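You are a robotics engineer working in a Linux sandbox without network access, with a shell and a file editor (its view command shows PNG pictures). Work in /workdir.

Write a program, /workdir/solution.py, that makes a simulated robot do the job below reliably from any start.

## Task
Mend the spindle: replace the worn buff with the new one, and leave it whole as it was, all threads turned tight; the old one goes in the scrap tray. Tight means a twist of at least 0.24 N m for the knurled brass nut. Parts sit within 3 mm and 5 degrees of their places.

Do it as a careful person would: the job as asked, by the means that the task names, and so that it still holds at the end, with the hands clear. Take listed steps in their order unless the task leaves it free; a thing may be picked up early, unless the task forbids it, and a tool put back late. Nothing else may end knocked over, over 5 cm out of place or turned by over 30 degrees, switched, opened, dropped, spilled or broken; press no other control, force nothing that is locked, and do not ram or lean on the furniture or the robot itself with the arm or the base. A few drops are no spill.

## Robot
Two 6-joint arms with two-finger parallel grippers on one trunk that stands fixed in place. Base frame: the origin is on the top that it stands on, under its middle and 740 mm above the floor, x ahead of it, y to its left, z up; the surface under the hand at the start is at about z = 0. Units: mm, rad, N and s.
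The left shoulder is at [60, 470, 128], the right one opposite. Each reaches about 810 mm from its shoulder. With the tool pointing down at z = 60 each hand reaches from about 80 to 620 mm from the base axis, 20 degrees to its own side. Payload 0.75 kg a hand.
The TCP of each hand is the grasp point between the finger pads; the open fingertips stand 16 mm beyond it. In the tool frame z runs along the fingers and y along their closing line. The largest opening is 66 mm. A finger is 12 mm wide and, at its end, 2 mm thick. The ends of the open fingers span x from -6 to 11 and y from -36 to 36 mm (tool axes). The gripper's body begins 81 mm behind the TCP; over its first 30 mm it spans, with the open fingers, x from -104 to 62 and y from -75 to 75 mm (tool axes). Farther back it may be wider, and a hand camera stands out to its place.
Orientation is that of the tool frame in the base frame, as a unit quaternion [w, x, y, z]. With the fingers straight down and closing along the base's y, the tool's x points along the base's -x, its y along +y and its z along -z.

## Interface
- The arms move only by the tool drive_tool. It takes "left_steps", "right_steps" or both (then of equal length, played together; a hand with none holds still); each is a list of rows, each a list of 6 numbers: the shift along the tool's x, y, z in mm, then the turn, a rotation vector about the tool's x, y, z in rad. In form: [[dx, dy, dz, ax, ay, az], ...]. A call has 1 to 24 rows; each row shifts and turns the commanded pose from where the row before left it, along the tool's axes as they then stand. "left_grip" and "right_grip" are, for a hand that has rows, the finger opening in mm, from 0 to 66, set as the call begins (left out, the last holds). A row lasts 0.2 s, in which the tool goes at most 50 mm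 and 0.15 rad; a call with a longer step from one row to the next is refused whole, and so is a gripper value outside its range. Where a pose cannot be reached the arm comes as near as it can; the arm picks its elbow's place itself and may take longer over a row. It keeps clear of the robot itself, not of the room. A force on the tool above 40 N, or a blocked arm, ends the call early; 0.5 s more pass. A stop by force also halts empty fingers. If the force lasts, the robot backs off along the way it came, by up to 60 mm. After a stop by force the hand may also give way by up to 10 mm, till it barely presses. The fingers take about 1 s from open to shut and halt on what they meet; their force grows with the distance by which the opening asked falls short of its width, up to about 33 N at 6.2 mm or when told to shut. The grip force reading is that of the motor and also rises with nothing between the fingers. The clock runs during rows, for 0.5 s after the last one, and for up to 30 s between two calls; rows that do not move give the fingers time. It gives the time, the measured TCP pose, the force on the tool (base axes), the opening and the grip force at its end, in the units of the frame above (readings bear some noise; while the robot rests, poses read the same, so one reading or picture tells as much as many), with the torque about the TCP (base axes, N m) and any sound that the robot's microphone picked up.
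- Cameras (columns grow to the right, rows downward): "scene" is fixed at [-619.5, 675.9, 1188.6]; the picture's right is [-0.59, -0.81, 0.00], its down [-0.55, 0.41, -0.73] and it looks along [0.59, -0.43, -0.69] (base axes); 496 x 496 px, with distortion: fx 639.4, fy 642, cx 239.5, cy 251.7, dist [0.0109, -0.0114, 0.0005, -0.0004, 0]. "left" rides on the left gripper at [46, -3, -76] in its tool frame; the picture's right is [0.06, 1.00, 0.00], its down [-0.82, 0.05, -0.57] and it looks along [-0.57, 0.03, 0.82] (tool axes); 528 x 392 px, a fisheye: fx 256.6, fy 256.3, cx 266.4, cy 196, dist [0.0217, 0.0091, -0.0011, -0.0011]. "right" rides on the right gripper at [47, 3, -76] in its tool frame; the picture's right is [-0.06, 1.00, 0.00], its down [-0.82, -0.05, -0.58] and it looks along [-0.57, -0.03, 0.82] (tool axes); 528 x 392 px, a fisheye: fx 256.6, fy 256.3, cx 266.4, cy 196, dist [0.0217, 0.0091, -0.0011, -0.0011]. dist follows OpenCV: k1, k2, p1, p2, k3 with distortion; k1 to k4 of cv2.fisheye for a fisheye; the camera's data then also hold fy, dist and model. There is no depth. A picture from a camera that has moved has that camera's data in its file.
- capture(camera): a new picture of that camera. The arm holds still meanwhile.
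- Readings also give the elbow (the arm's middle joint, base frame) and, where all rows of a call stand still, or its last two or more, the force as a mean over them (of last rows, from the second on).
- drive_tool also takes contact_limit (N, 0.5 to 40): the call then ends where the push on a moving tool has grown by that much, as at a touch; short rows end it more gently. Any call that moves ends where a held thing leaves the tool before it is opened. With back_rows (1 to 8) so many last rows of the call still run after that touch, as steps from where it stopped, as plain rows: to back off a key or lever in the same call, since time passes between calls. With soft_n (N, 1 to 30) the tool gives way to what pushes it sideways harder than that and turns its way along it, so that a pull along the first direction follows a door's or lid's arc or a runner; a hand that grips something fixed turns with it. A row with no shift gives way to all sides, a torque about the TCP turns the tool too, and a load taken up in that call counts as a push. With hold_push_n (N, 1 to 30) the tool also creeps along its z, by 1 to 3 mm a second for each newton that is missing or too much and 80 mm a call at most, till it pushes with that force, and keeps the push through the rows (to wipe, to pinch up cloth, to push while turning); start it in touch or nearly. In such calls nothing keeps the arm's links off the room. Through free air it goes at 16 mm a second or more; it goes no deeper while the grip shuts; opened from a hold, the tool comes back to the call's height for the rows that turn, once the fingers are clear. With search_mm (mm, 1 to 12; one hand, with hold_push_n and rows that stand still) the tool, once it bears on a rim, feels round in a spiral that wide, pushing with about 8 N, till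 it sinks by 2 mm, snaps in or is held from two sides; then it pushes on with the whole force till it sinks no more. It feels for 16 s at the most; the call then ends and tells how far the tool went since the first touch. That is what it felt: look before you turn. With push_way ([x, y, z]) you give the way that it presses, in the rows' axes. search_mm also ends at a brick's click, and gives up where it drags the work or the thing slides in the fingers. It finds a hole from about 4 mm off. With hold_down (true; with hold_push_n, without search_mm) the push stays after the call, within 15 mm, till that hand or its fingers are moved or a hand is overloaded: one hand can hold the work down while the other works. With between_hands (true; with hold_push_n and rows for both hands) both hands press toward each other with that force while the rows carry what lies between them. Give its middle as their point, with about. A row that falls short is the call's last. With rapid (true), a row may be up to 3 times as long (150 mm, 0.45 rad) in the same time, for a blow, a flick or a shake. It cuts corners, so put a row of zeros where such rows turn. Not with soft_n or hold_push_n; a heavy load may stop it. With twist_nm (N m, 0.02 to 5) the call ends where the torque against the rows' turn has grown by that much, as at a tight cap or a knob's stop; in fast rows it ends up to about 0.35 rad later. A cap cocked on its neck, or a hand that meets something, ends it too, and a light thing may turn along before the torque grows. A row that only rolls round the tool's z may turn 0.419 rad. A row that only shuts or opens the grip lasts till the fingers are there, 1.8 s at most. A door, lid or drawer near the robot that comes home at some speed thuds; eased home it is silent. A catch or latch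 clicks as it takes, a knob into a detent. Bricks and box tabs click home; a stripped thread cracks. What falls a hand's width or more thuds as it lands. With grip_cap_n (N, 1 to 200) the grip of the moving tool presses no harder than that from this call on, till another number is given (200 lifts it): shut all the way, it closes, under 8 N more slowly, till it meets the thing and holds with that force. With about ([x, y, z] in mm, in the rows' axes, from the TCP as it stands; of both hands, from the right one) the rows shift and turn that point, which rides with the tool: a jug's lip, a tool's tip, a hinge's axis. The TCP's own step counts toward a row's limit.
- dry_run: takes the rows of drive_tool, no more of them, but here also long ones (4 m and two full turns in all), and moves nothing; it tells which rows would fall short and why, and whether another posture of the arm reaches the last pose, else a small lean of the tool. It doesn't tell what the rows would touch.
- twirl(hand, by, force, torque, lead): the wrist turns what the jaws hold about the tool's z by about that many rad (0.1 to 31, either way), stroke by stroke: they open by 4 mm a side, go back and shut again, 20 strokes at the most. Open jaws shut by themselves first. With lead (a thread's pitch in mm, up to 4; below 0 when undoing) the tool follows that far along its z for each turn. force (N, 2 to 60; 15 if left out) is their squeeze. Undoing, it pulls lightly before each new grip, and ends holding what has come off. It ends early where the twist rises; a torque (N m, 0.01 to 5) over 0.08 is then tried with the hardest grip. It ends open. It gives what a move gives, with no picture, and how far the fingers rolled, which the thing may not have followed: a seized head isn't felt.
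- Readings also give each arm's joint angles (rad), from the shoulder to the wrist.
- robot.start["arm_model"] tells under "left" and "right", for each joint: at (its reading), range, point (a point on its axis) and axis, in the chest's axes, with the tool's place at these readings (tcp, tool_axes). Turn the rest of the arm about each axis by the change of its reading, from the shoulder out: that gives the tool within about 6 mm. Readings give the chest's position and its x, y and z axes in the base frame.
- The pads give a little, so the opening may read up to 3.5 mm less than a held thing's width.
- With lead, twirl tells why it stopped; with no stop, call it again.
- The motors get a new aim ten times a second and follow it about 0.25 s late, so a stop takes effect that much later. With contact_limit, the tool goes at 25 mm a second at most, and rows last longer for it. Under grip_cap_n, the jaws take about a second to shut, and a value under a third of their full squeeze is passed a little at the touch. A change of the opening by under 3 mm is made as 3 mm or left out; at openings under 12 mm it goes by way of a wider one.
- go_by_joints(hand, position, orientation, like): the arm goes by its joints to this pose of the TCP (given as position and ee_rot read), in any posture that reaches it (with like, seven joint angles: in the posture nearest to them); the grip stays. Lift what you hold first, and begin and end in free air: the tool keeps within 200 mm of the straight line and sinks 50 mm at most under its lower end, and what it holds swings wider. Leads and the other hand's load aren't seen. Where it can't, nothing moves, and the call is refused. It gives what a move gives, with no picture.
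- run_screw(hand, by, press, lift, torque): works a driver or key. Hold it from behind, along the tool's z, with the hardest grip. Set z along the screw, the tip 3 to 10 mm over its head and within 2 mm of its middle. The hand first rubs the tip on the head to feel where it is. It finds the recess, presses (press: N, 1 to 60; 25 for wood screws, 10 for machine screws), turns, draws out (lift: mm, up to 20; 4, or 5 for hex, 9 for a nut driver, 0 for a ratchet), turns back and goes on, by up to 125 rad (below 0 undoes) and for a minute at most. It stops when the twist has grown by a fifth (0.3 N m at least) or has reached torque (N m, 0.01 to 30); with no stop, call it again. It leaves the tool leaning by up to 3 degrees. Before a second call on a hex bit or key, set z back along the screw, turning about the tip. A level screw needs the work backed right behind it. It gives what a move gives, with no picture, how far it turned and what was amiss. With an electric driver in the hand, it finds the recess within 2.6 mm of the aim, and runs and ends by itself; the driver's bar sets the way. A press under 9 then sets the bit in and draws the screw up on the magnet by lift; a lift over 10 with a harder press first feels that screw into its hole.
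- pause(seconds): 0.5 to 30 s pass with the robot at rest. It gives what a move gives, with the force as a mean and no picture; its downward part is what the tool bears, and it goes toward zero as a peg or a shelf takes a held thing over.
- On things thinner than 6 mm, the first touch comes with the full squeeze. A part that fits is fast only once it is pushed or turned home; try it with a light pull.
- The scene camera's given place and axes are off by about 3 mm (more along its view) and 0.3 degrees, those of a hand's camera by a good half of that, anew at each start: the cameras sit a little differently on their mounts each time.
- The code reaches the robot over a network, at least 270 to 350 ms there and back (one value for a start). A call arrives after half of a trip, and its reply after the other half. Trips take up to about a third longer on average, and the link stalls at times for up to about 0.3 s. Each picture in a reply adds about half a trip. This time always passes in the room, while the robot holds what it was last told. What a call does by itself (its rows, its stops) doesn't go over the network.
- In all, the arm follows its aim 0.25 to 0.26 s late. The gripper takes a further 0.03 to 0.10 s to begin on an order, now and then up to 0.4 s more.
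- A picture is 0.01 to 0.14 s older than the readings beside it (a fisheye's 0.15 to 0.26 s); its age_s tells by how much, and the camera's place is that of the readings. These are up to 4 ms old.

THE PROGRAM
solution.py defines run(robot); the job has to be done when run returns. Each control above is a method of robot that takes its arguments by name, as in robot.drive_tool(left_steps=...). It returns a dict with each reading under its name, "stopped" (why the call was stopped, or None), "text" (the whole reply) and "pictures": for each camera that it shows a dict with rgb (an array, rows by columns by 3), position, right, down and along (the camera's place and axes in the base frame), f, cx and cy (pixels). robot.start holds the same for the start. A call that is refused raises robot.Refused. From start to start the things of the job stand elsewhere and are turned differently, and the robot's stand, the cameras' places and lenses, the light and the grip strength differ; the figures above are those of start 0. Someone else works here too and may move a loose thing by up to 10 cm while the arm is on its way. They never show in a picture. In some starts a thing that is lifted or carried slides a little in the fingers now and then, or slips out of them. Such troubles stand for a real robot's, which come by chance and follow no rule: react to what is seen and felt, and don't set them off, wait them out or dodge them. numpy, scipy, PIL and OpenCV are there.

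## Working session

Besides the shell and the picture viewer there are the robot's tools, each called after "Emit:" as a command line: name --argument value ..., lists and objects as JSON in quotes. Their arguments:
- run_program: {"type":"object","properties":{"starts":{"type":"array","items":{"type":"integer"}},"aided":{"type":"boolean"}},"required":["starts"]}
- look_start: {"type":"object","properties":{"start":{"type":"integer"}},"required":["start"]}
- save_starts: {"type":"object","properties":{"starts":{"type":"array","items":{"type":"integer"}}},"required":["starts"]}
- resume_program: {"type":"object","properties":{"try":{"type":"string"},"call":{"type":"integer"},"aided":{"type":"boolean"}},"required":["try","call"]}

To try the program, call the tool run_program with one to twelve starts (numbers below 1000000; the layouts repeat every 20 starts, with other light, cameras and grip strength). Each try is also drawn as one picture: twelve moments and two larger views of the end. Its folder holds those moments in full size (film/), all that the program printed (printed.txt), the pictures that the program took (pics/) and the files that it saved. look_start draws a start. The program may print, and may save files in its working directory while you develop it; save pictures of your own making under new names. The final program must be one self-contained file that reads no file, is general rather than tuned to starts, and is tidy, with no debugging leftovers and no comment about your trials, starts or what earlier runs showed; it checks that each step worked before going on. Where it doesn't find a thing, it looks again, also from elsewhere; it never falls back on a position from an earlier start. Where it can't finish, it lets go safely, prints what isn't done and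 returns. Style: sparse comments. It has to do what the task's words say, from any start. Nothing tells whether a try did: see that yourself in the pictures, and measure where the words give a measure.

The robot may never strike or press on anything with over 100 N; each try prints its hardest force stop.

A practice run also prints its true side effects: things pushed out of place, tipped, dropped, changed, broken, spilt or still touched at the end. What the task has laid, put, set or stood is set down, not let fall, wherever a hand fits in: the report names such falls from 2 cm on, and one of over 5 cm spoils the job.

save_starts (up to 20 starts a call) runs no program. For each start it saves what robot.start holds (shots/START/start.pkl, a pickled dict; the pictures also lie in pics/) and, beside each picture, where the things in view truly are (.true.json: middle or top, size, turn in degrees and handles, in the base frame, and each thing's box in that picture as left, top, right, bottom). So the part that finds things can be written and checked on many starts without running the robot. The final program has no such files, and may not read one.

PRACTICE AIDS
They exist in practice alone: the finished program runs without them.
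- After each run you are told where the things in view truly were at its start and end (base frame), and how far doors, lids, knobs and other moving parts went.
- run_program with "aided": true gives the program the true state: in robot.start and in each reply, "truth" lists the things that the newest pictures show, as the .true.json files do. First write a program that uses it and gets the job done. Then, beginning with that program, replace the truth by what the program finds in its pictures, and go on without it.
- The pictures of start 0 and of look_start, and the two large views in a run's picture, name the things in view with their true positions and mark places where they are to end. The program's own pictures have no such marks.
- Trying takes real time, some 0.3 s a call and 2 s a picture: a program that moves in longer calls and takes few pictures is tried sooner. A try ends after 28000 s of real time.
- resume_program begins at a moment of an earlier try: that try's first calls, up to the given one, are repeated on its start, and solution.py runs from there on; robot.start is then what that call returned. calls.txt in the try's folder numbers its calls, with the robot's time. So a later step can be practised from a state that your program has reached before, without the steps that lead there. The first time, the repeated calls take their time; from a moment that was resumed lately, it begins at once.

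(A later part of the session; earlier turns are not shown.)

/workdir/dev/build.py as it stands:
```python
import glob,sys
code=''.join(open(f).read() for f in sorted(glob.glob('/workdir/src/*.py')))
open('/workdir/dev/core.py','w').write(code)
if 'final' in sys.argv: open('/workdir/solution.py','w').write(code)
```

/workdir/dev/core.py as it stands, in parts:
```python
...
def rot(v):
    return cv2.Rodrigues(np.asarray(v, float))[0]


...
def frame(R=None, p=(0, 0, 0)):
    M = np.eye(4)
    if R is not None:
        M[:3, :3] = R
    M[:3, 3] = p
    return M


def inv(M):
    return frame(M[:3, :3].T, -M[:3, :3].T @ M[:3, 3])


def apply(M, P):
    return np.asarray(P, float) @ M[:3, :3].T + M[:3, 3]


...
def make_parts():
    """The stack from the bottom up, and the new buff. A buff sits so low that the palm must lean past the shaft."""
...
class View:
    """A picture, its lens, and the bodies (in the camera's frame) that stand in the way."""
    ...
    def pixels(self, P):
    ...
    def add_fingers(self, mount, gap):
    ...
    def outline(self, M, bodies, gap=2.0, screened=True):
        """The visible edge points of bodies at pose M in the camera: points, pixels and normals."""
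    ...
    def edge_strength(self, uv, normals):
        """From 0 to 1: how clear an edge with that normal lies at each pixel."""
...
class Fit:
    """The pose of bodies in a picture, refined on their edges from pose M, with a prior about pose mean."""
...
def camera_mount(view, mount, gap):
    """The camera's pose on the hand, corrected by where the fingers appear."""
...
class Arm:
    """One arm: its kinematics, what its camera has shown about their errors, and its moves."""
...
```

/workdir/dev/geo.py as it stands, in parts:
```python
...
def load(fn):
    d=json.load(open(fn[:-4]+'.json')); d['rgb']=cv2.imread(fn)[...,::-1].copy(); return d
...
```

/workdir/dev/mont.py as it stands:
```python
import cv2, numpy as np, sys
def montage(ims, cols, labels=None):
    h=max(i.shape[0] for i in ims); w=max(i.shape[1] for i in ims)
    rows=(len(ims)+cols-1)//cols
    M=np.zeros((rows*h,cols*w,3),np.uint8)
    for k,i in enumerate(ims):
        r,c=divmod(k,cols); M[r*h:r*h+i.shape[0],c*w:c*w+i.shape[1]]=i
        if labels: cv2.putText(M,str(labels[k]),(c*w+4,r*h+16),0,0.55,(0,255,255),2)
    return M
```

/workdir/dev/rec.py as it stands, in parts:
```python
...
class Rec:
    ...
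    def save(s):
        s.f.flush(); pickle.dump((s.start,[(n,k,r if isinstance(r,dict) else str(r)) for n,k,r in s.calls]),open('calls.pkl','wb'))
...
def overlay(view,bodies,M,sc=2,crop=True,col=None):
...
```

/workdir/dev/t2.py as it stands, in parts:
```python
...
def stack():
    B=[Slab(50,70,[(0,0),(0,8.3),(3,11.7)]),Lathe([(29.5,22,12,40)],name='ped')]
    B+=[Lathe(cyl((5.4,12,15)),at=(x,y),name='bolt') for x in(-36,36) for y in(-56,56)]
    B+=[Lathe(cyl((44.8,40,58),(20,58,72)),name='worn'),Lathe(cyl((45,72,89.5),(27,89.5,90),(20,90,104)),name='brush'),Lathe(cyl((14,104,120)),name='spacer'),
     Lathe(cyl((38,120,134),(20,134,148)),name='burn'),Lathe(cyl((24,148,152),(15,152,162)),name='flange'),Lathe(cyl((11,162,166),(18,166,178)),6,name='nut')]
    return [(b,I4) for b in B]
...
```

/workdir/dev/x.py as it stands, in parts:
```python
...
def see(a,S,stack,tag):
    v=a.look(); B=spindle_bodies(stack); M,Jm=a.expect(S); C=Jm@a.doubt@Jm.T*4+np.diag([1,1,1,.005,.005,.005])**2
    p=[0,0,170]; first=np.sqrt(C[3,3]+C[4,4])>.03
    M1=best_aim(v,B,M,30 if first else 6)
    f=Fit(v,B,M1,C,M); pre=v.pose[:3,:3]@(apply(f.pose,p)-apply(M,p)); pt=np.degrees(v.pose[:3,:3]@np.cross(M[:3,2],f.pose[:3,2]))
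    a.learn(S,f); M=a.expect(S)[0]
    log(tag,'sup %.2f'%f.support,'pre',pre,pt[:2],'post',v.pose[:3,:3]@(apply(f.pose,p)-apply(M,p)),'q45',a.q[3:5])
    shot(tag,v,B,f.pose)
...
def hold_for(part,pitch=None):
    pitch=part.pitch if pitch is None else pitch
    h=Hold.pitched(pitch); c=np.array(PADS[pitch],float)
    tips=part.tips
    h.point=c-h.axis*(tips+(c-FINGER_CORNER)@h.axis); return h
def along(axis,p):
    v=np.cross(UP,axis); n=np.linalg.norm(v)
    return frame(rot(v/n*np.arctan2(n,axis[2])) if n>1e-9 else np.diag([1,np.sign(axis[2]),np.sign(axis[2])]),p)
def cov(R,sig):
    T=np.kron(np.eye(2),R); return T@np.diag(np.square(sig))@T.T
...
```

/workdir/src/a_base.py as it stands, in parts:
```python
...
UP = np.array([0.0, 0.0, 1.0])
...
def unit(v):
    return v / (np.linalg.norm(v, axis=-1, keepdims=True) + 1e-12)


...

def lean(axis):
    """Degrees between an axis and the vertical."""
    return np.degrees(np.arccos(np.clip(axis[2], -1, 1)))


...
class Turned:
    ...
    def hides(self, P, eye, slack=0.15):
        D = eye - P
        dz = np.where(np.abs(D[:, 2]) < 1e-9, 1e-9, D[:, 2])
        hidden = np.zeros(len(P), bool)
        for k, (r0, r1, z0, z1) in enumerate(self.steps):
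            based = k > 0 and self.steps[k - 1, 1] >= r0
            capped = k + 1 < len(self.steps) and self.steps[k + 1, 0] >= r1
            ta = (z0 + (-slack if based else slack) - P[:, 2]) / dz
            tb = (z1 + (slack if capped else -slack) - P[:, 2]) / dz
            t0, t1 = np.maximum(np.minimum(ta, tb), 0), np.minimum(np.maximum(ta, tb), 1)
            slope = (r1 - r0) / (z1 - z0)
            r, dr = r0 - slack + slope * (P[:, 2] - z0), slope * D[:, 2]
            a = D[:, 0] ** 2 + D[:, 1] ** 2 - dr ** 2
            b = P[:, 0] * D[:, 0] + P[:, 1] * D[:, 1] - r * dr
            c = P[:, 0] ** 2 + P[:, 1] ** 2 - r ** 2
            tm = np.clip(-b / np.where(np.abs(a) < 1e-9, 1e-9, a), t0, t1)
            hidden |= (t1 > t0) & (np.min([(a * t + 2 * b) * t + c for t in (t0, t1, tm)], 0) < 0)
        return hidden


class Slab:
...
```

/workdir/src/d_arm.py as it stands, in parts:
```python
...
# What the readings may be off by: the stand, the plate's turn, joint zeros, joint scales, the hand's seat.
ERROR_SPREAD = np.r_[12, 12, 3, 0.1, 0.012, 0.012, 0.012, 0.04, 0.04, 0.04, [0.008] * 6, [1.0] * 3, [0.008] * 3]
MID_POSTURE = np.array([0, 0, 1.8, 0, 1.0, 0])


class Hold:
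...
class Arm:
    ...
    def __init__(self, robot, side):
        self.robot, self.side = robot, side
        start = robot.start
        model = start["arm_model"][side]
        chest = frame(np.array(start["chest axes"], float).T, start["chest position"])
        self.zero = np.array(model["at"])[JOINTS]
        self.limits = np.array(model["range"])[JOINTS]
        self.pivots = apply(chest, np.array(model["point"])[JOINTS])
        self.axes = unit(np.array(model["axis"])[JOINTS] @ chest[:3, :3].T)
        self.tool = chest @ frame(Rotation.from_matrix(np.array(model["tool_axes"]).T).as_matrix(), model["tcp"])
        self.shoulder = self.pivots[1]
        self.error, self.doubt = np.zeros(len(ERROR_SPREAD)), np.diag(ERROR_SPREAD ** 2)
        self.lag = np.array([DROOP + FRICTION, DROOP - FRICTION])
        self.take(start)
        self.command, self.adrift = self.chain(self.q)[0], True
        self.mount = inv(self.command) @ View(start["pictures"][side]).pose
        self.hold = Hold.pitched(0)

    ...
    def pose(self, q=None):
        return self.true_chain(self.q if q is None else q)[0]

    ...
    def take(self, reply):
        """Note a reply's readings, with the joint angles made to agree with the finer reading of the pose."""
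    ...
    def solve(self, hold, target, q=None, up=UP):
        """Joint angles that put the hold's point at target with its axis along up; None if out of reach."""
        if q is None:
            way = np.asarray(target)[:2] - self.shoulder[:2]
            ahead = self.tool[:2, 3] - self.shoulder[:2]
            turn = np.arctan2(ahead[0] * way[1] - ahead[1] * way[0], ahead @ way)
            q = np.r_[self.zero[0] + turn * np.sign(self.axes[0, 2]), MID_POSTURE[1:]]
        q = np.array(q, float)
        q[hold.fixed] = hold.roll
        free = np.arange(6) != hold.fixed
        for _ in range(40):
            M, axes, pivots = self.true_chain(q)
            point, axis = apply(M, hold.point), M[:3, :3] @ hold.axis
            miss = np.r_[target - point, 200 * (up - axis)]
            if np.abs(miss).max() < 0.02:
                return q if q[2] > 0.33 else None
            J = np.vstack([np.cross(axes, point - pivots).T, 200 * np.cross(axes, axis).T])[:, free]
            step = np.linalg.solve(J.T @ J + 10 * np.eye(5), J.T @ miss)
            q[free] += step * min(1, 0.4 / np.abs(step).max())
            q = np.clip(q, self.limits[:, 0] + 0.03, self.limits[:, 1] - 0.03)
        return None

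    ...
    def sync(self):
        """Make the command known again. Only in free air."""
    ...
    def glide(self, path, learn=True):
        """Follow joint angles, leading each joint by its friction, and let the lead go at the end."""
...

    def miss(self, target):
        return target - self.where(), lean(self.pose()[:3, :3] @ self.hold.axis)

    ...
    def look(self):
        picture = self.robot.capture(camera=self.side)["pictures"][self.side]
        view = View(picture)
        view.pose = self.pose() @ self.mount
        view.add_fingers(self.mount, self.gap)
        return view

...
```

```bash
cd /workdir; d=$(ls -d runs/* | tail -1); echo $d; tail -n +5 $d/trace.txt | head -60 | cut -c1-150 | sed 's/knurled brass //'
```

```text
runs/009_start3
[14 26s] at nut at [  0.89  -0.99 160.39] tilt 0.0 gap 49.9 gf 0.0 Fz 0.5 Mz -0.03 q6 -0.000
[19 34s]   break at [  0.14   0.12 161.89] tilt 0.2 gap 35.2 gf 32.9 Fz 4.6 Mz -0.09 q6 -2.780
[20 36s]   break at [  0.14   0.12 161.89] tilt 0.2 gap 35.2 gf 33.2 Fz 3.4 Mz -0.1 q6 -2.772
[21 37s]   break at [  0.15   0.12 161.89] tilt 0.2 gap 35.2 gf 33.1 Fz -1.1 Mz -0.14 q6 -2.761
[22 40s] stroke at [ -0.1    0.04 163.17] tilt 0.3 gap 35.2 gf 33.2 Fz 2.8 Mz -0.11 q6 2.836
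[24 49s] stroke at [  0.26  -0.74 163.89] tilt 0.3 gap 35.2 gf 33.4 Fz 3.4 Mz -0.06 q6 2.806
[28 61s] stroke at [  0.09  -2.31 164.57] tilt 0.6 gap 33.7 gf 33.5 Fz 3.8 Mz -0.06 q6 2.813
[32 72s] stroke at [  0.28  -1.45 166.7 ] tilt 0.3 gap 32.8 gf 33.4 Fz 0.1 Mz -0.07 q6 2.821
[33 75s] pull 1.2 at [  0.24  -1.02 167.88] tilt 0.6 gap 32.8 gf 33.2 Fz -11.8 Mz -0.01 q6 2.823
[34 75s]    truth nut [260.0, 100.0, 176.0] yaw 122.0 tilt 0
[39 90s] stroke at [  0.02  -0.29 168.98] tilt 0.6 gap 32.8 gf 33.5 Fz 1.6 Mz -0.1 q6 2.815
[40 92s] pull 0.3 at [ -0.08  -0.07 169.26] tilt 1.2 gap 32.6 gf 32.8 Fz -16.4 Mz 0.0 q6 2.821
[41 92s]    truth nut [260.0, 100.0, 178.0] yaw 78.0 tilt 0
[46 107s] stroke at [  0.14  -1.42 168.19] tilt 0.3 gap 32.6 gf 32.5 Fz 0.0 Mz -0.06 q6 2.808
[47 109s] pull 1.7 at [  0.11  -0.5  169.89] tilt 0.7 gap 32.6 gf 32.8 Fz -15.5 Mz 0.01 q6 2.813
[48 109s]    truth nut [260.0, 100.0, 179.0] yaw 33.0 tilt 0
[51 120s] stroke at [  0.1   -1.59 170.07] tilt 0.6 gap 32.8 gf 33.3 Fz 0.9 Mz -0.07 q6 2.794
[52 123s] pull 10.8 at [  0.12  -0.86 180.91] tilt 0.6 gap 32.8 gf 32.9 Fz -2.0 Mz 0.0 q6 2.798
[53 123s]    truth nut [260.0, 101.0, 192.0] yaw -13.0 tilt 2
[59 144s] h nut sup 0.71 n 92 d [-4.5  -0.04 -2.35] ang [  0.31 -17.5   -0.  ] gap 32.6
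[64 162s] h nut sup 0.65 n 72 d [-0.29  0.15  0.18] ang [-0.12 -0.85 -0.04] gap 32.6
[70 175s] hover at [  0.    -1.03 179.62] tilt 0.8 gap 32.6 gf 32.9 Fz -0.1 Mz 0.04 q6 2.833
[71 178s] slid at [  2.    -5.83 169.05] tilt 2.1 gap 32.6 gf 32.8 Fz 8.2 Mz 0.04 q6 2.838
[72 178s]    truth nut [262.0, 94.0, 182.0] yaw -5.0 tilt 18
[73 180s] on at [ -3.04  -8.6  167.66] tilt 23.0 gap 32.6 gf 33.0 Fz 5.6 Mz 0.11 q6 1.449
[74 180s]    truth nut [250.0, 93.0, 181.0] yaw -78.0 tilt 49
[75 182s] on at [-15.49  -5.54 165.46] tilt 34.7 gap 32.6 gf 33.4 Fz 9.6 Mz 0.53 q6 0.068
[76 182s]    truth nut [240.0, 104.0, 177.0] yaw -152.0 tilt 70
[77 184s] on at [  2.32   0.14 162.48] tilt 31.5 gap 32.6 gf 33.5 Fz 5.0 Mz 0.1 q6 -1.341
[78 184s]    truth nut [266.0, 110.0, 176.0] yaw 129.0 tilt 67
[79 187s] on at [  1.64  -2.21 164.2 ] tilt 13.2 gap 32.6 gf 33.1 Fz 0.9 Mz 0.05 q6 -2.751
[80 187s]    truth nut [266.0, 98.0, 180.0] yaw 37.0 tilt 43
[81 190s] pull 11.6 at [  0.9   -2.86 175.81] tilt 13.4 gap 32.6 gf 33.4 Fz -2.2 Mz 0.02 q6 -2.747
[82 190s]    truth nut [266.0, 99.0, 191.0] yaw 38.0 tilt 43
```

```bash
cd /workdir; ls runs/009_start3/pics/*left.png | xargs -n1 basename | tr '\n' ' '; python3 - <<'E'
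import cv2,glob,sys,pickle,numpy as np
sys.path.insert(0,'dev')
from mont import montage
fs=sorted(glob.glob('runs/009_start3/pics/*left.png'))
fs=fs[5:12]
ims=[cv2.resize(cv2.imread(f)[40:260,150:380],None,fx=2,fy=2,interpolation=cv2.INTER_CUBIC) for f in fs]
cv2.imwrite('view/a.png',montage(ims,4,[f[-12:] for f in fs]))
st,calls=pickle.load(open('runs/009_start3/calls.pkl','rb'))
print()
for i in range(51,60):
    n,k,r=calls[i]
    if n!='capture': print(i+1,len(k['left_steps']),r['left_position'],r['left_finger_gap'],r['left_wrist_force'],r['left_joint angles'][4:])
E
```

```text
000_left.png 003_left.png 006_left.png 009_left.png 011_left.png 045_left.png 054_left.png 063_left.png 070_left.png 078_left.png 084_left.png 094_left.png 096_left.png 098_left.png 101_left.png 103_left.png 105_left.png 
52 7 [258.3, 99.7, 199.7] 32.8 [0.6, 1.0, -2.0] [0.031, 1.564, 2.8]
54 6 [259.0, 98.4, 208.4] 32.6 [2.0, -2.0, 0.3] [0.031, 1.588, 2.8]
55 24 [258.7, 99.8, 215.6] 32.6 [-0.2, -2.4, -2.9] [0.031, 1.604, 0.894]
56 24 [259.5, 99.1, 216.6] 32.6 [1.5, -3.2, 0.0] [0.031, 1.597, -1.026]
57 24 [259.2, 100.2, 217.2] 32.6 [0.2, -0.5, -1.9] [0.03, 1.602, -2.789]
58 2 [259.6, 99.9, 217.3] 32.6 [0.3, -0.7, 0.2] [0.03, 1.6, -2.789]
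60 24 [259.9, 97.7, 207.9] 32.6 [2.1, -4.4, 0.2] [0.068, 1.456, -0.873]
```

View /workdir/view/a.png

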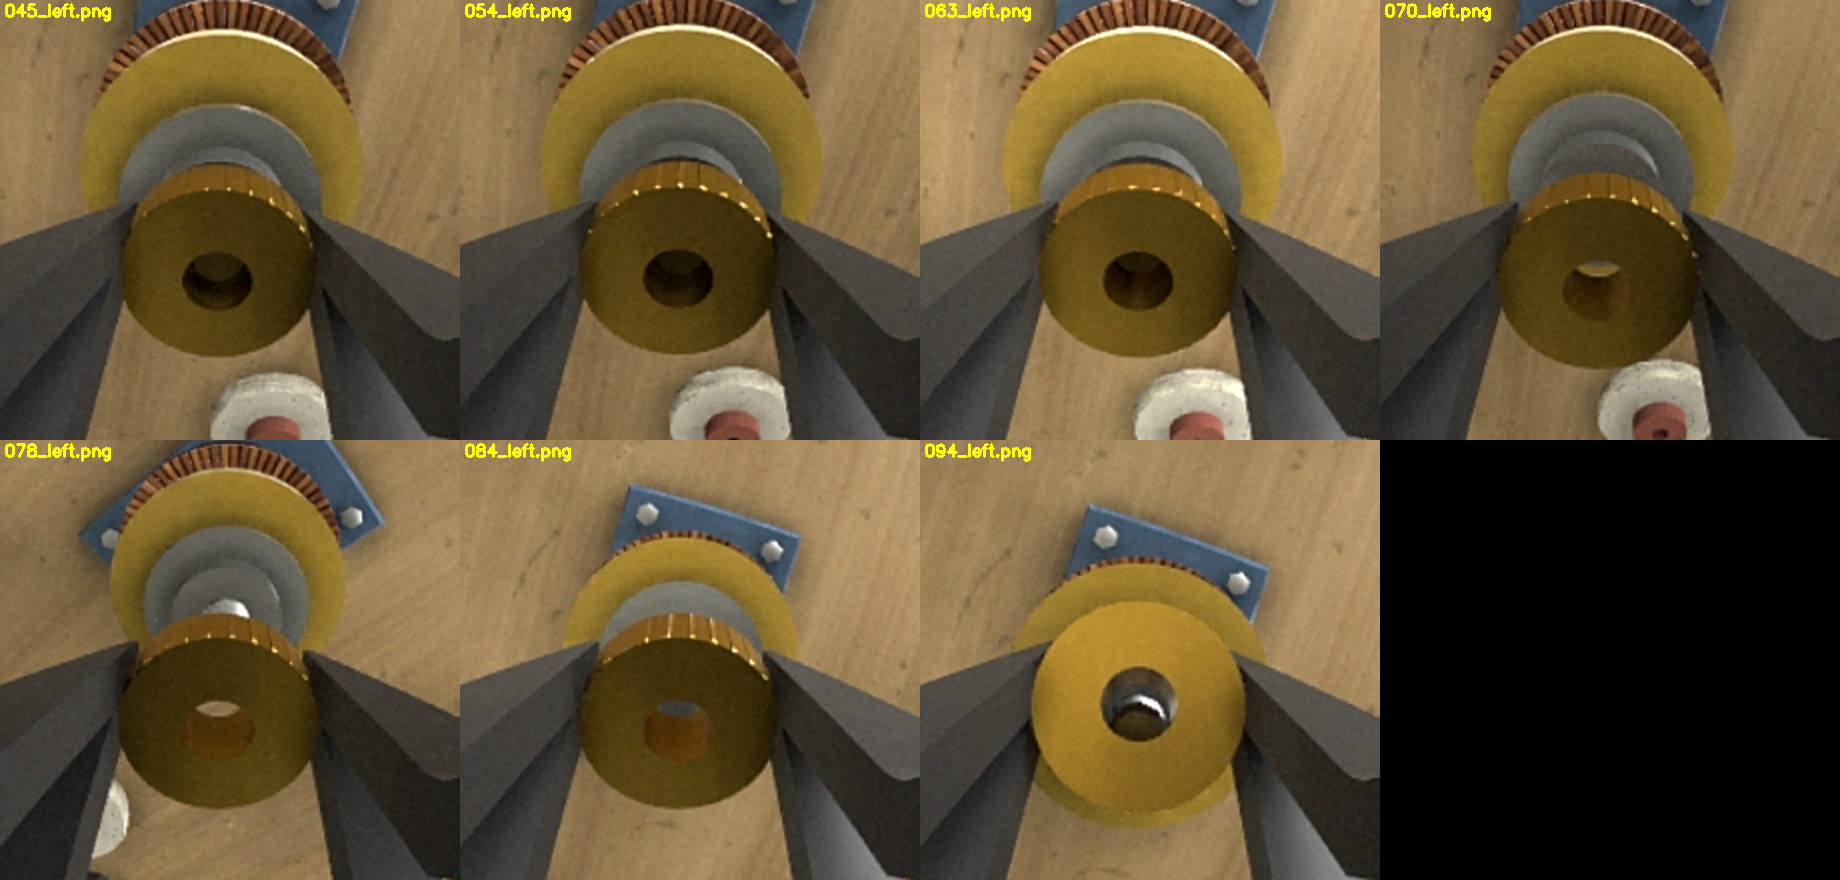

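```bash
cd /workdir
cat > dev/t10.py <<'E'
import sys; sys.path.insert(0,'/workdir/dev')
from x import *
from mont import montage
import time
st,calls=pickle.load(open('runs/009_start3/calls.pkl','rb'))
class R: start=st
a=Arm(R,'left'); a.mount=camera_mount(View(st['pictures']['left']),a.mount,a.gap)[0]
nut=make_parts()[0][-1]; B=[(nut.shape,frame())]; ims=[]
def held(view,bodies,mount,hold):
    C=inv(mount); M=along(hold.axis,hold.point); span=np.arange(-6,6.1,.75)
    shifts=np.stack(np.meshgrid(span,[0],span),-1).reshape(-1,1,3); found=[]
    for tilt in np.radians(np.arange(-24,25,3)):
        R_=rot([0,tilt,0]); c=np.array([3,0,10.]); T=frame(R_,c-R_@c)@M
        P,uv,n=view.outline(C@T,bodies,3.)
        sc=view.edge_strength(view.pixels(apply(C,apply(T,P)+shifts)),n).mean(1)
        found.append((sc.max(),frame(p=shifts[sc.argmax(),0])@T,np.degrees(tilt)))
    return sorted(found,key=lambda f:-f[0])
for i in [34,41,48,53,59,64,72]:
    a.take(calls[i-2][2]); v=View(calls[i-1][2]['pictures']['left']); v.add_fingers(a.mount,a.gap); h=hold_for(nut); C=inv(a.mount)
    t=time.time(); fo=held(v,B,a.mount,h); print(i,'%.2fs'%(time.time()-t),[(round(float(f[0]),2),round(f[2])) for f in fo[:5]])
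    f=Fit(v,B,C@fo[0][1],cov(C[:3,:3],(3,1,3,.03,.12,.03)),widths=(2,1.5,1.2,1.2)); T=a.mount@f.pose
    print('   sup %.2f'%f.support,T[:3,3]-h.point,np.degrees(np.cross(h.axis,T[:3,2])),'sd',np.sqrt(np.diag(np.linalg.inv(f.info+np.eye(6)*[1e-3,1e-3,1e-3,1,1,1])))[:3])
    ims.append(overlay(v,B,f.pose,3))
cv2.imwrite('view/a.png',montage(ims,4,[str(i) for i in range(len(ims))]))
E
python3 dev/t10.py
```

```text
34 0.08s [(0.74, 3), (0.73, -15), (0.73, 0), (0.71, -12), (0.68, 6)]
   sup 0.95 [-1.03 -0.11 -0.52] [-0.09  1.73  0.  ] sd [0.19 0.11 0.45]
41 0.08s [(0.77, 3), (0.72, -15), (0.72, 0), (0.7, 6), (0.69, -12)]
   sup 0.96 [-0.24 -0.03 -0.68] [0.54 2.26 0.  ] sd [0.19 0.1  0.42]
48 0.08s [(0.78, 3), (0.76, 0), (0.73, -15), (0.72, 6), (0.69, -3)]
   sup 0.98 [-0.5   0.01 -1.29] [-0.16  1.9   0.  ] sd [0.18 0.1  0.4 ]
53 0.08s [(0.7, -15), (0.64, 0), (0.63, 3), (0.61, -3), (0.6, -12)]
   sup 0.72 [-4.47  0.17 -2.67] [  0.14 -17.96  -0.  ] sd [0.33 0.17 0.39]
59 0.08s [(0.64, -15), (0.63, 0), (0.6, 3), (0.6, -3), (0.57, -18)]
   sup 0.71 [-4.55  0.05 -2.44] [  0.04 -17.88  -0.  ] sd [0.35 0.17 0.39]
64 0.08s [(0.69, -15), (0.68, 0), (0.66, 3), (0.65, -3), (0.58, -18)]
   sup 0.74 [-4.65  0.13 -2.28] [  0.08 -18.05  -0.  ] sd [0.35 0.17 0.39]
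72 0.08s [(0.56, -24), (0.55, -21), (0.53, -18), (0.52, -15), (0.42, -12)]
   sup 0.81 [-3.74 -0.01 -7.49] [ -0.06 -29.32   0.  ] sd [0.84 0.87 0.3 ]
```

View /workdir/view/a.png

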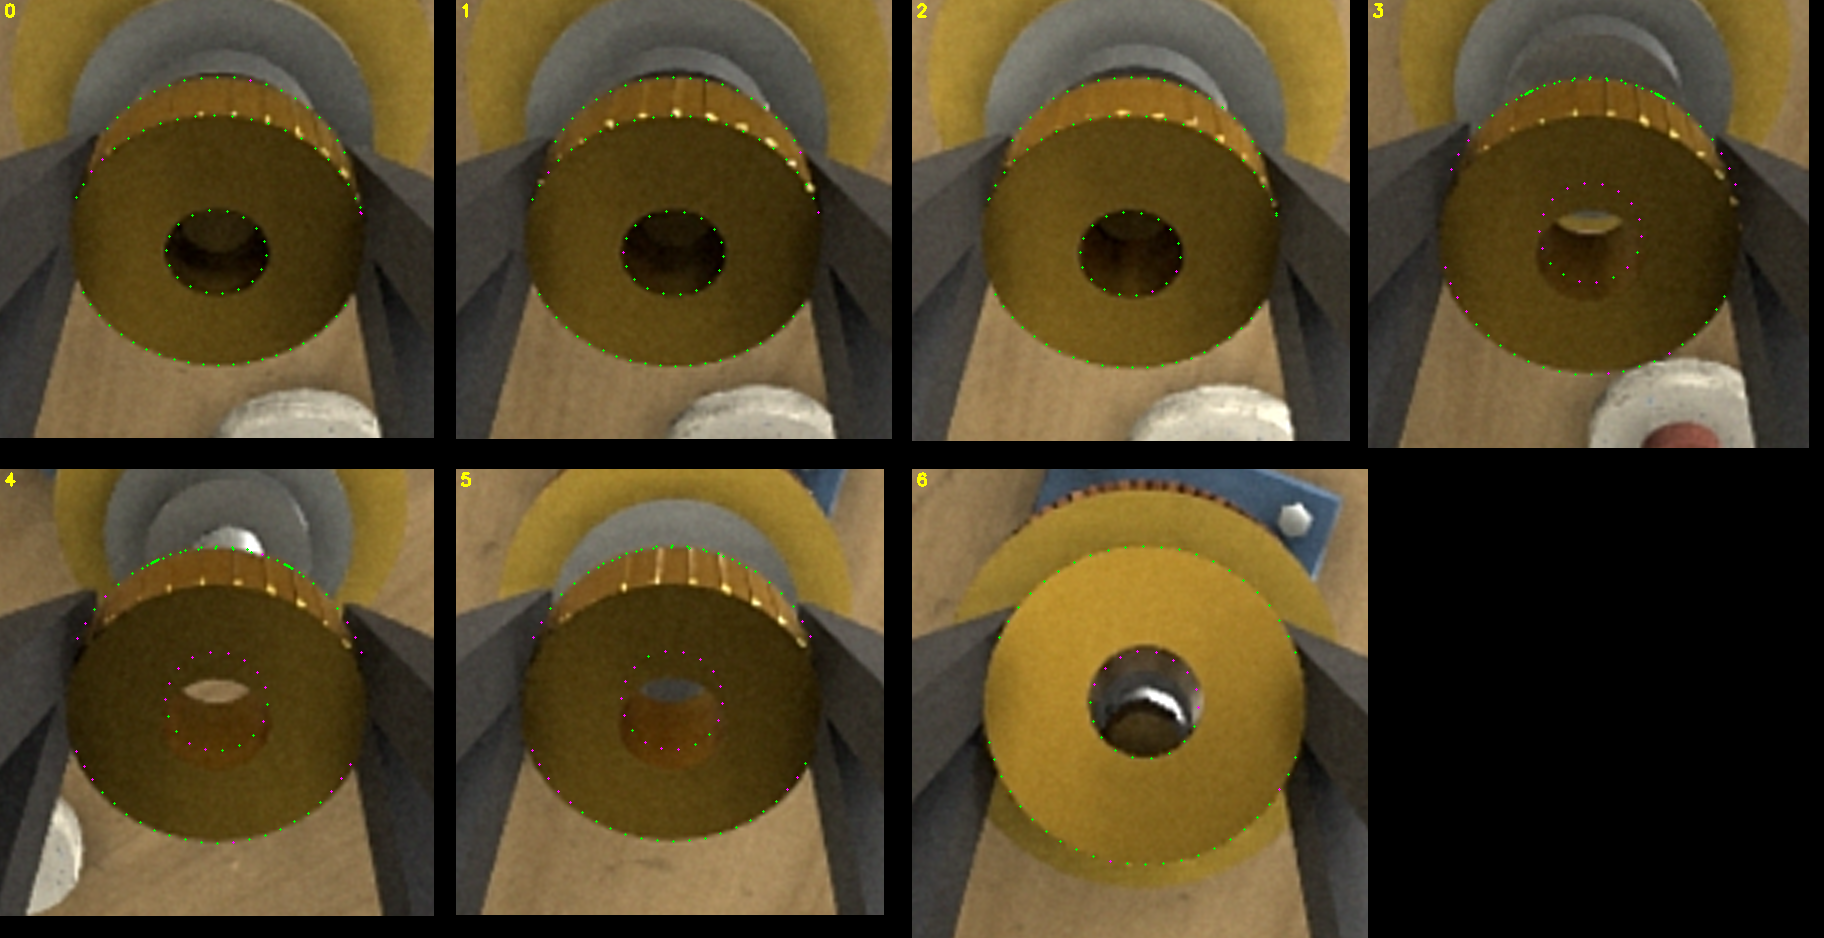

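```bash
cd /workdir; python3 - <<'E'
s=open('/workdir/src/a_base.py').read()
s=s.replace('''            hidden |= (t1 > t0) & (np.min([(a * t + 2 * b) * t + c for t in (t0, t1, tm)], 0) < 0)
        return hidden
''','''            hidden |= (t1 > t0) & (np.min([(a * t + 2 * b) * t + c for t in (t0, t1, tm)], 0) < 0)
        ends = [P + D * np.maximum((z - P[:, 2]) / dz, 0)[:, None] for z in (self.steps[0, 2], self.steps[-1, 3])]
        return hidden & (np.maximum(*[np.hypot(*end[:, :2].T) for end in ends]) > self.bore + 0.01)
''')
s=s.replace('''def lean(axis):''','''def along(axis, p):
    """A pose at p whose z lies along axis."""
    x = unit(np.cross([0.0, 1.0, 0.0], axis) if abs(axis[1]) < 0.9 else np.cross(axis, UP))
    return frame(np.c_[x, np.cross(axis, x), axis], p)


def spread_in(M, shift, turn):
    """A pose covariance with these deviations along and about the axes of M."""
    T = np.kron(np.eye(2), M[:3, :3])
    return T @ np.diag(np.square(np.r_[shift, turn])) @ T.T


def lean(axis):''')
open('/workdir/src/a_base.py','w').write(s)
s=open('/workdir/src/d_arm.py').read()
s=s.replace('''    def miss(self, target):''','''    def swing(self, *postures):
        """Go through postures, joint by joint."""
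        path = [self.q]
        for q in postures:
            path += list(np.linspace(path[-1], q, int(np.abs(q - path[-1]).max() / 0.1) + 2)[1:])
        return self.glide(path[1:])

    def stand_by(self, heading=15):
        """Draw the hand back and up, then turn the arm by so many degrees toward the middle."""
        inward = -np.sign(self.shoulder[1]) * np.radians(heading) - self.heading
        self.swing(np.r_[self.q[0], LOOKOUT], np.r_[self.zero[0] + inward * np.sign(self.axes[0, 2]), LOOKOUT])

    def miss(self, target):''')
s=s.replace('''        self.shoulder = self.pivots[1]
''','''        self.shoulder = self.pivots[1]
        self.heading = np.arctan2(*(self.tool[:2, 3] - self.shoulder[:2])[::-1])
''')
s=s.replace('''            way = np.asarray(target)[:2] - self.shoulder[:2]
            ahead = self.tool[:2, 3] - self.shoulder[:2]
            turn = np.arctan2(ahead[0] * way[1] - ahead[1] * way[0], ahead @ way)
''','''            turn = np.arctan2(*(np.asarray(target)[:2] - self.shoulder[:2])[::-1]) - self.heading
''')
s=s.replace('''MID_POSTURE = np.array([0, 0, 1.8, 0, 1.0, 0])
''','''MID_POSTURE = np.array([0, 0, 1.8, 0, 1.0, 0])
LOOKOUT = np.array([-0.34, 1.58, 0, 1.9, 0])
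''')
s=s.replace("np.r_[12, 12, 3, 0.1,","np.r_[25, 25, 3, 0.1,")
s=s.replace('''        view.pose = self.pose() @ self.mount
''','''        view.pose, view.q = self.pose() @ self.mount, self.q
''')
open('/workdir/src/d_arm.py','w').write(s)
import re
s=open('/workdir/dev/x.py').read()
a=s.index('def along('); b=s.index('def cov(')
open('/workdir/dev/x.py','w').write(s[:a]+s[b:])
E
cat > solution.py <<'E'
import sys; sys.path.insert(0,'/workdir/dev')
from x import *
def run(robot):
    robot=Rec(robot)
    try:
        for h in('left','right'):
            a=Arm(robot,h); a.sync()
            for hd in(75,45,15):
                a.stand_by(hd); a.look()
    finally: robot.save()
E
python3 dev/build.py
```

```text
(no output)
```

Emit:
run_program --starts '[1,2,5,6,7,8,9,10,15,17,18,19]' --aided true

```text
start 1: the program ran to its end; ended at 27 s after 14 calls; force stops 0; side effects: none; picture: runs/010_start1/film.png
truly, at the start (base frame, mm): buff middle [123.0, 247.0, 16.0], turned -32.0 degrees; round horsehair brush middle [260.0, 0.0, 88.0], turned -90.0 degrees; felt burnisher middle [260.0, 0.0, 134.0], turned -90.0 degrees; clamping flange middle [260.0, 0.0, 155.0], turned -90.0 degrees; knurled brass nut middle [260.0, 0.0, 170.0], turned -90.0 degrees; worn buff middle [260.0, 0.0, 56.0], turned -90.0 degrees; scrap tray top [270.0, -330.0, 4.0], turned -90.0 degrees; scrap tray middle [270.0, -330.0, 18.0], turned -90.0 degrees; leaflet middle [518.0, 300.0, 133.0], turned -106.0 degrees
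truly, at the end (base frame, mm): buff middle [123.0, 247.0, 16.0], turned -32.0 degrees; round horsehair brush middle [260.0, 0.0, 88.0], turned -90.0 degrees; felt burnisher middle [260.0, 0.0, 134.0], turned -90.0 degrees; clamping flange middle [260.0, 0.0, 155.0], turned -90.0 degrees; knurled brass nut middle [260.0, 0.0, 170.0], turned -90.0 degrees; worn buff middle [260.0, 0.0, 56.0], turned -90.0 degrees; scrap tray top [270.0, -330.0, 4.0], turned -90.0 degrees; scrap tray middle [270.0, -330.0, 18.0], turned -90.0 degrees; leaflet middle [518.0, 300.0, 133.0], turned -106.0 degrees

start 2: the program ran to its end; ended at 26 s after 14 calls; force stops 0; side effects: none; picture: runs/010_start2/film.png
truly, at the start (base frame, mm): buff middle [248.0, 323.0, 16.0], turned -81.0 degrees; round horsehair brush middle [210.0, 50.0, 88.0], turned -90.0 degrees; felt burnisher middle [210.0, 50.0, 134.0], turned -90.0 degrees; clamping flange middle [210.0, 50.0, 155.0], turned -90.0 degrees; knurled brass nut middle [210.0, 50.0, 170.0], turned -90.0 degrees; worn buff middle [210.0, 50.0, 56.0], turned -90.0 degrees; scrap tray top [220.0, -280.0, 4.0], turned -90.0 degrees; leaflet middle [503.0, 218.0, 133.0], turned -105.0 degrees; scrap tray middle [220.0, -280.0, 18.0], turned -90.0 degrees
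truly, at the end (base frame, mm): buff middle [248.0, 323.0, 16.0], turned -81.0 degrees; round horsehair brush middle [210.0, 50.0, 88.0], turned -90.0 degrees; felt burnisher middle [210.0, 50.0, 134.0], turned -90.0 degrees; clamping flange middle [210.0, 50.0, 155.0], turned -90.0 degrees; knurled brass nut middle [210.0, 50.0, 170.0], turned -90.0 degrees; worn buff middle [210.0, 50.0, 56.0], turned -90.0 degrees; scrap tray top [220.0, -280.0, 4.0], turned -90.0 degrees; scrap tray middle [220.0, -280.0, 18.0], turned -90.0 degrees; leaflet middle [503.0, 218.0, 133.0], turned -105.0 degrees

start 5: the program ran to its end; ended at 26 s after 14 calls; force stops 0; side effects: none; picture: runs/010_start5/film.png
truly, at the start (base frame, mm): buff middle [204.0, 346.0, 16.0], turned -75.0 degrees; round horsehair brush middle [210.0, 50.0, 88.0], turned -90.0 degrees; felt burnisher middle [210.0, 50.0, 134.0], turned -90.0 degrees; clamping flange middle [210.0, 50.0, 155.0], turned -90.0 degrees; knurled brass nut middle [210.0, 50.0, 170.0], turned -90.0 degrees; worn buff middle [210.0, 50.0, 56.0], turned -90.0 degrees; scrap tray top [220.0, -280.0, 4.0], turned -90.0 degrees; scrap tray middle [220.0, -280.0, 18.0], turned -90.0 degrees; leaflet middle [431.0, 445.0, 133.0], turned -79.0 degrees
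truly, at the end (base frame, mm): buff middle [204.0, 346.0, 16.0], turned -75.0 degrees; round horsehair brush middle [210.0, 50.0, 88.0], turned -90.0 degrees; felt burnisher middle [210.0, 50.0, 134.0], turned -90.0 degrees; clamping flange middle [210.0, 50.0, 155.0], turned -90.0 degrees; knurled brass nut middle [210.0, 50.0, 170.0], turned -90.0 degrees; worn buff middle [210.0, 50.0, 56.0], turned -90.0 degrees; scrap tray top [220.0, -280.0, 4.0], turned -90.0 degrees; leaflet middle [431.0, 445.0, 133.0], turned -79.0 degrees; scrap tray middle [220.0, -280.0, 18.0], turned -90.0 degrees

start 6: the program ran to its end; ended at 27 s after 14 calls; force stops 0; side effects: none; picture: runs/010_start6/film.png
truly, at the start (base frame, mm): buff middle [154.0, 94.0, 16.0], turned -57.0 degrees; round horsehair brush middle [310.0, 50.0, 88.0], turned -90.0 degrees; felt burnisher middle [310.0, 50.0, 134.0], turned -90.0 degrees; clamping flange middle [310.0, 50.0, 155.0], turned -90.0 degrees; knurled brass nut middle [310.0, 50.0, 170.0], turned -90.0 degrees; worn buff middle [310.0, 50.0, 56.0], turned -90.0 degrees; scrap tray top [320.0, -280.0, 4.0], turned -90.0 degrees; scrap tray middle [320.0, -280.0, 18.0], turned -90.0 degrees; leaflet middle [489.0, 301.0, 133.0], turned -92.0 degrees
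truly, at the end (base frame, mm): buff middle [154.0, 94.0, 16.0], turned -57.0 degrees; round horsehair brush middle [310.0, 50.0, 88.0], turned -90.0 degrees; felt burnisher middle [310.0, 50.0, 134.0], turned -90.0 degrees; clamping flange middle [310.0, 50.0, 155.0], turned -90.0 degrees; knurled brass nut middle [310.0, 50.0, 170.0], turned -90.0 degrees; worn buff middle [310.0, 50.0, 56.0], turned -90.0 degrees; scrap tray top [320.0, -280.0, 4.0], turned -90.0 degrees; leaflet middle [489.0, 301.0, 133.0], turned -92.0 degrees; scrap tray middle [320.0, -280.0, 18.0], turned -90.0 degrees

start 7: the program ran to its end; ended at 28 s after 14 calls; force stops 0; side effects: none; picture: runs/010_start7/film.png
truly, at the start (base frame, mm): buff middle [335.0, 142.0, 16.0], turned -19.0 degrees; round horsehair brush middle [310.0, 0.0, 88.0], turned -90.0 degrees; felt burnisher middle [310.0, 0.0, 134.0], turned -90.0 degrees; clamping flange middle [310.0, 0.0, 155.0], turned -90.0 degrees; knurled brass nut middle [310.0, 0.0, 170.0], turned -90.0 degrees; worn buff middle [310.0, 0.0, 56.0], turned -90.0 degrees; scrap tray top [320.0, -330.0, 4.0], turned -90.0 degrees; scrap tray middle [320.0, -330.0, 18.0], turned -90.0 degrees; leaflet middle [555.0, 266.0, 133.0], turned -78.0 degrees
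truly, at the end (base frame, mm): buff middle [335.0, 142.0, 16.0], turned -19.0 degrees; round horsehair brush middle [310.0, 0.0, 88.0], turned -90.0 degrees; felt burnisher middle [310.0, 0.0, 134.0], turned -90.0 degrees; clamping flange middle [310.0, 0.0, 155.0], turned -90.0 degrees; knurled brass nut middle [310.0, 0.0, 170.0], turned -90.0 degrees; worn buff middle [310.0, 0.0, 56.0], turned -90.0 degrees; scrap tray top [320.0, -330.0, 4.0], turned -90.0 degrees; scrap tray middle [320.0, -330.0, 18.0], turned -90.0 degrees; leaflet middle [555.0, 266.0, 133.0], turned -78.0 degrees

start 8: the program ran to its end; ended at 26 s after 14 calls; force stops 0; side effects: none; picture: runs/010_start8/film.png
truly, at the start (base frame, mm): buff middle [202.0, 342.0, 16.0], turned -151.0 degrees; round horsehair brush middle [160.0, 150.0, 88.0], turned -90.0 degrees; felt burnisher middle [160.0, 150.0, 134.0], turned -90.0 degrees; clamping flange middle [160.0, 150.0, 155.0], turned -90.0 degrees; knurled brass nut middle [160.0, 150.0, 170.0], turned -90.0 degrees; worn buff middle [160.0, 150.0, 56.0], turned -90.0 degrees; scrap tray top [170.0, -180.0, 4.0], turned -90.0 degrees; leaflet middle [439.0, 477.0, 133.0], turned -79.0 degrees; scrap tray middle [170.0, -180.0, 18.0], turned -90.0 degrees
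truly, at the end (base frame, mm): buff middle [202.0, 342.0, 16.0], turned -151.0 degrees; round horsehair brush middle [160.0, 150.0, 88.0], turned -90.0 degrees; felt burnisher middle [160.0, 150.0, 134.0], turned -90.0 degrees; clamping flange middle [160.0, 150.0, 155.0], turned -90.0 degrees; knurled brass nut middle [160.0, 150.0, 170.0], turned -90.0 degrees; worn buff middle [160.0, 150.0, 56.0], turned -90.0 degrees; scrap tray top [170.0, -180.0, 4.0], turned -90.0 degrees; leaflet middle [439.0, 477.0, 133.0], turned -79.0 degrees; scrap tray middle [170.0, -180.0, 18.0], turned -90.0 degrees

start 9: the program ran to its end; ended at 26 s after 14 calls; force stops 0; side effects: none; picture: runs/010_start9/film.png
truly, at the start (base frame, mm): buff middle [150.0, 192.0, 16.0], turned -58.0 degrees; round horsehair brush middle [160.0, 50.0, 88.0], turned -90.0 degrees; felt burnisher middle [160.0, 50.0, 134.0], turned -90.0 degrees; clamping flange middle [160.0, 50.0, 155.0], turned -90.0 degrees; knurled brass nut middle [160.0, 50.0, 170.0], turned -90.0 degrees; worn buff middle [160.0, 50.0, 56.0], turned -90.0 degrees; scrap tray top [170.0, -280.0, 4.0], turned -90.0 degrees; leaflet middle [443.0, 231.0, 133.0], turned -98.0 degrees; scrap tray middle [170.0, -280.0, 18.0], turned -90.0 degrees
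truly, at the end (base frame, mm): buff middle [150.0, 192.0, 16.0], turned -58.0 degrees; round horsehair brush middle [160.0, 50.0, 88.0], turned -90.0 degrees; felt burnisher middle [160.0, 50.0, 134.0], turned -90.0 degrees; clamping flange middle [160.0, 50.0, 155.0], turned -90.0 degrees; knurled brass nut middle [160.0, 50.0, 170.0], turned -90.0 degrees; worn buff middle [160.0, 50.0, 56.0], turned -90.0 degrees; scrap tray top [170.0, -280.0, 4.0], turned -90.0 degrees; leaflet middle [443.0, 231.0, 133.0], turned -98.0 degrees; scrap tray middle [170.0, -280.0, 18.0], turned -90.0 degrees

start 10: the program ran to its end; ended at 26 s after 14 calls; force stops 0; side effects: none; picture: runs/010_start10/film.png
truly, at the start (base frame, mm): buff middle [313.0, 266.0, 16.0], turned 67.0 degrees; round horsehair brush middle [310.0, 0.0, 88.0], turned -90.0 degrees; felt burnisher middle [310.0, 0.0, 134.0], turned -90.0 degrees; clamping flange middle [310.0, 0.0, 155.0], turned -90.0 degrees; knurled brass nut middle [310.0, 0.0, 170.0], turned -90.0 degrees; worn buff middle [310.0, 0.0, 56.0], turned -90.0 degrees; scrap tray top [320.0, -330.0, 4.0], turned -90.0 degrees; scrap tray middle [320.0, -330.0, 18.0], turned -90.0 degrees; leaflet middle [571.0, 333.0, 133.0], turned -105.0 degrees
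truly, at the end (base frame, mm): buff middle [313.0, 266.0, 16.0], turned 67.0 degrees; round horsehair brush middle [310.0, 0.0, 88.0], turned -90.0 degrees; felt burnisher middle [310.0, 0.0, 134.0], turned -90.0 degrees; clamping flange middle [310.0, 0.0, 155.0], turned -90.0 degrees; knurled brass nut middle [310.0, 0.0, 170.0], turned -90.0 degrees; worn buff middle [310.0, 0.0, 56.0], turned -90.0 degrees; scrap tray top [320.0, -330.0, 4.0], turned -90.0 degrees; scrap tray middle [320.0, -330.0, 18.0], turned -90.0 degrees; leaflet middle [571.0, 333.0, 133.0], turned -105.0 degrees

start 15: the program ran to its end; ended at 27 s after 14 calls; force stops 0; side effects: none; picture: runs/010_start15/film.png
truly, at the start (base frame, mm): buff middle [212.0, 266.0, 16.0], turned -111.0 degrees; round horsehair brush middle [160.0, 100.0, 88.0], turned -90.0 degrees; felt burnisher middle [160.0, 100.0, 134.0], turned -90.0 degrees; clamping flange middle [160.0, 100.0, 155.0], turned -90.0 degrees; knurled brass nut middle [160.0, 100.0, 170.0], turned -90.0 degrees; worn buff middle [160.0, 100.0, 56.0], turned -90.0 degrees; scrap tray top [170.0, -230.0, 4.0], turned -90.0 degrees; leaflet middle [430.0, 409.0, 133.0], turned -100.0 degrees; scrap tray middle [170.0, -230.0, 18.0], turned -90.0 degrees
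truly, at the end (base frame, mm): buff middle [212.0, 266.0, 16.0], turned -111.0 degrees; round horsehair brush middle [160.0, 100.0, 88.0], turned -90.0 degrees; felt burnisher middle [160.0, 100.0, 134.0], turned -90.0 degrees; clamping flange middle [160.0, 100.0, 155.0], turned -90.0 degrees; knurled brass nut middle [160.0, 100.0, 170.0], turned -90.0 degrees; worn buff middle [160.0, 100.0, 56.0], turned -90.0 degrees; scrap tray top [170.0, -230.0, 4.0], turned -90.0 degrees; leaflet middle [430.0, 409.0, 133.0], turned -100.0 degrees; scrap tray middle [170.0, -230.0, 18.0], turned -90.0 degrees

start 17: the program ran to its end; ended at 27 s after 14 calls; force stops 0; side effects: none; picture: runs/010_start17/film.png
truly, at the start (base frame, mm): buff middle [175.0, 252.0, 16.0], turned 124.0 degrees; round horsehair brush middle [310.0, -50.0, 88.0], turned -90.0 degrees; felt burnisher middle [310.0, -50.0, 134.0], turned -90.0 degrees; clamping flange middle [310.0, -50.0, 155.0], turned -90.0 degrees; knurled brass nut middle [310.0, -50.0, 170.0], turned -90.0 degrees; worn buff middle [310.0, -50.0, 56.0], turned -90.0 degrees; scrap tray top [320.0, -380.0, 4.0], turned -90.0 degrees; scrap tray middle [320.0, -380.0, 18.0], turned -90.0 degrees
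truly, at the end (base frame, mm): buff middle [175.0, 252.0, 16.0], turned 124.0 degrees; round horsehair brush middle [310.0, -50.0, 88.0], turned -90.0 degrees; felt burnisher middle [310.0, -50.0, 134.0], turned -90.0 degrees; clamping flange middle [310.0, -50.0, 155.0], turned -90.0 degrees; knurled brass nut middle [310.0, -50.0, 170.0], turned -90.0 degrees; worn buff middle [310.0, -50.0, 56.0], turned -90.0 degrees; scrap tray top [320.0, -380.0, 4.0], turned -90.0 degrees; scrap tray middle [320.0, -380.0, 18.0], turned -90.0 degrees; leaflet middle [512.0, 142.0, 133.0], turned -93.0 degrees

start 18: the program ran to its end; ended at 26 s after 14 calls; force stops 0; side effects: none; picture: runs/010_start18/film.png
truly, at the start (base frame, mm): buff middle [200.0, 265.0, 16.0], turned 78.0 degrees; round horsehair brush middle [260.0, 150.0, 88.0], turned -90.0 degrees; felt burnisher middle [260.0, 150.0, 134.0], turned -90.0 degrees; clamping flange middle [260.0, 150.0, 155.0], turned -90.0 degrees; knurled brass nut middle [260.0, 150.0, 170.0], turned -90.0 degrees; worn buff middle [260.0, 150.0, 56.0], turned -90.0 degrees; scrap tray top [270.0, -180.0, 4.0], turned -90.0 degrees; leaflet middle [547.0, 368.0, 133.0], turned -84.0 degrees; scrap tray middle [270.0, -180.0, 18.0], turned -90.0 degrees
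truly, at the end (base frame, mm): buff middle [200.0, 265.0, 16.0], turned 78.0 degrees; round horsehair brush middle [260.0, 150.0, 88.0], turned -90.0 degrees; spindle spacer middle [260.0, 150.0, 112.0], turned -90.0 degrees; felt burnisher middle [260.0, 150.0, 134.0], turned -90.0 degrees; clamping flange middle [260.0, 150.0, 155.0], turned -90.0 degrees; knurled brass nut middle [260.0, 150.0, 170.0], turned -90.0 degrees; worn buff middle [260.0, 150.0, 56.0], turned -90.0 degrees; scrap tray top [270.0, -180.0, 4.0], turned -90.0 degrees; leaflet middle [547.0, 368.0, 133.0], turned -84.0 degrees; scrap tray middle [270.0, -180.0, 18.0], turned -90.0 degrees

start 19: the program ran to its end; ended at 27 s after 14 calls; force stops 0; side effects: none; picture: runs/010_start19/film.png
truly, at the start (base frame, mm): buff middle [40.0, 242.0, 16.0], turned -115.0 degrees; round horsehair brush middle [310.0, 150.0, 88.0], turned -90.0 degrees; felt burnisher middle [310.0, 150.0, 134.0], turned -90.0 degrees; clamping flange middle [310.0, 150.0, 155.0], turned -90.0 degrees; knurled brass nut middle [310.0, 150.0, 170.0], turned -90.0 degrees; worn buff middle [310.0, 150.0, 56.0], turned -90.0 degrees; scrap tray top [320.0, -180.0, 4.0], turned -90.0 degrees; leaflet middle [499.0, 556.0, 133.0], turned -81.0 degrees; scrap tray middle [320.0, -180.0, 18.0], turned -90.0 degrees
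truly, at the end (base frame, mm): buff middle [40.0, 242.0, 16.0], turned -115.0 degrees; round horsehair brush middle [310.0, 150.0, 88.0], turned -90.0 degrees; felt burnisher middle [310.0, 150.0, 134.0], turned -90.0 degrees; clamping flange middle [310.0, 150.0, 155.0], turned -90.0 degrees; knurled brass nut middle [310.0, 150.0, 170.0], turned -90.0 degrees; worn buff middle [310.0, 150.0, 56.0], turned -90.0 degrees; scrap tray top [320.0, -180.0, 4.0], turned -90.0 degrees; leaflet middle [499.0, 556.0, 133.0], turned -81.0 degrees; scrap tray middle [320.0, -180.0, 18.0], turned -90.0 degrees
```

```bash
cd /workdir; ls runs | tail -12 | tr '\n' ' '; cat runs/0[12]*/trace.txt | head; python3 - <<'E'
import cv2,glob,sys
sys.path.insert(0,'dev')
from mont import montage
ims=[];lab=[]
for d in sorted(glob.glob('runs/*_start8'))[-1:]+sorted(glob.glob('runs/*_start19'))[-1:]:
    for f in sorted(glob.glob(d+'/pics/*.png'))[3:]: ims.append(cv2.imread(f)); lab.append(f[5:])
cv2.imwrite('view/a.png',montage(ims,3,lab))
E
```

```text
010_start1 010_start10 010_start15 010_start17 010_start18 010_start19 010_start2 010_start5 010_start6 010_start7 010_start8 010_start9 
```

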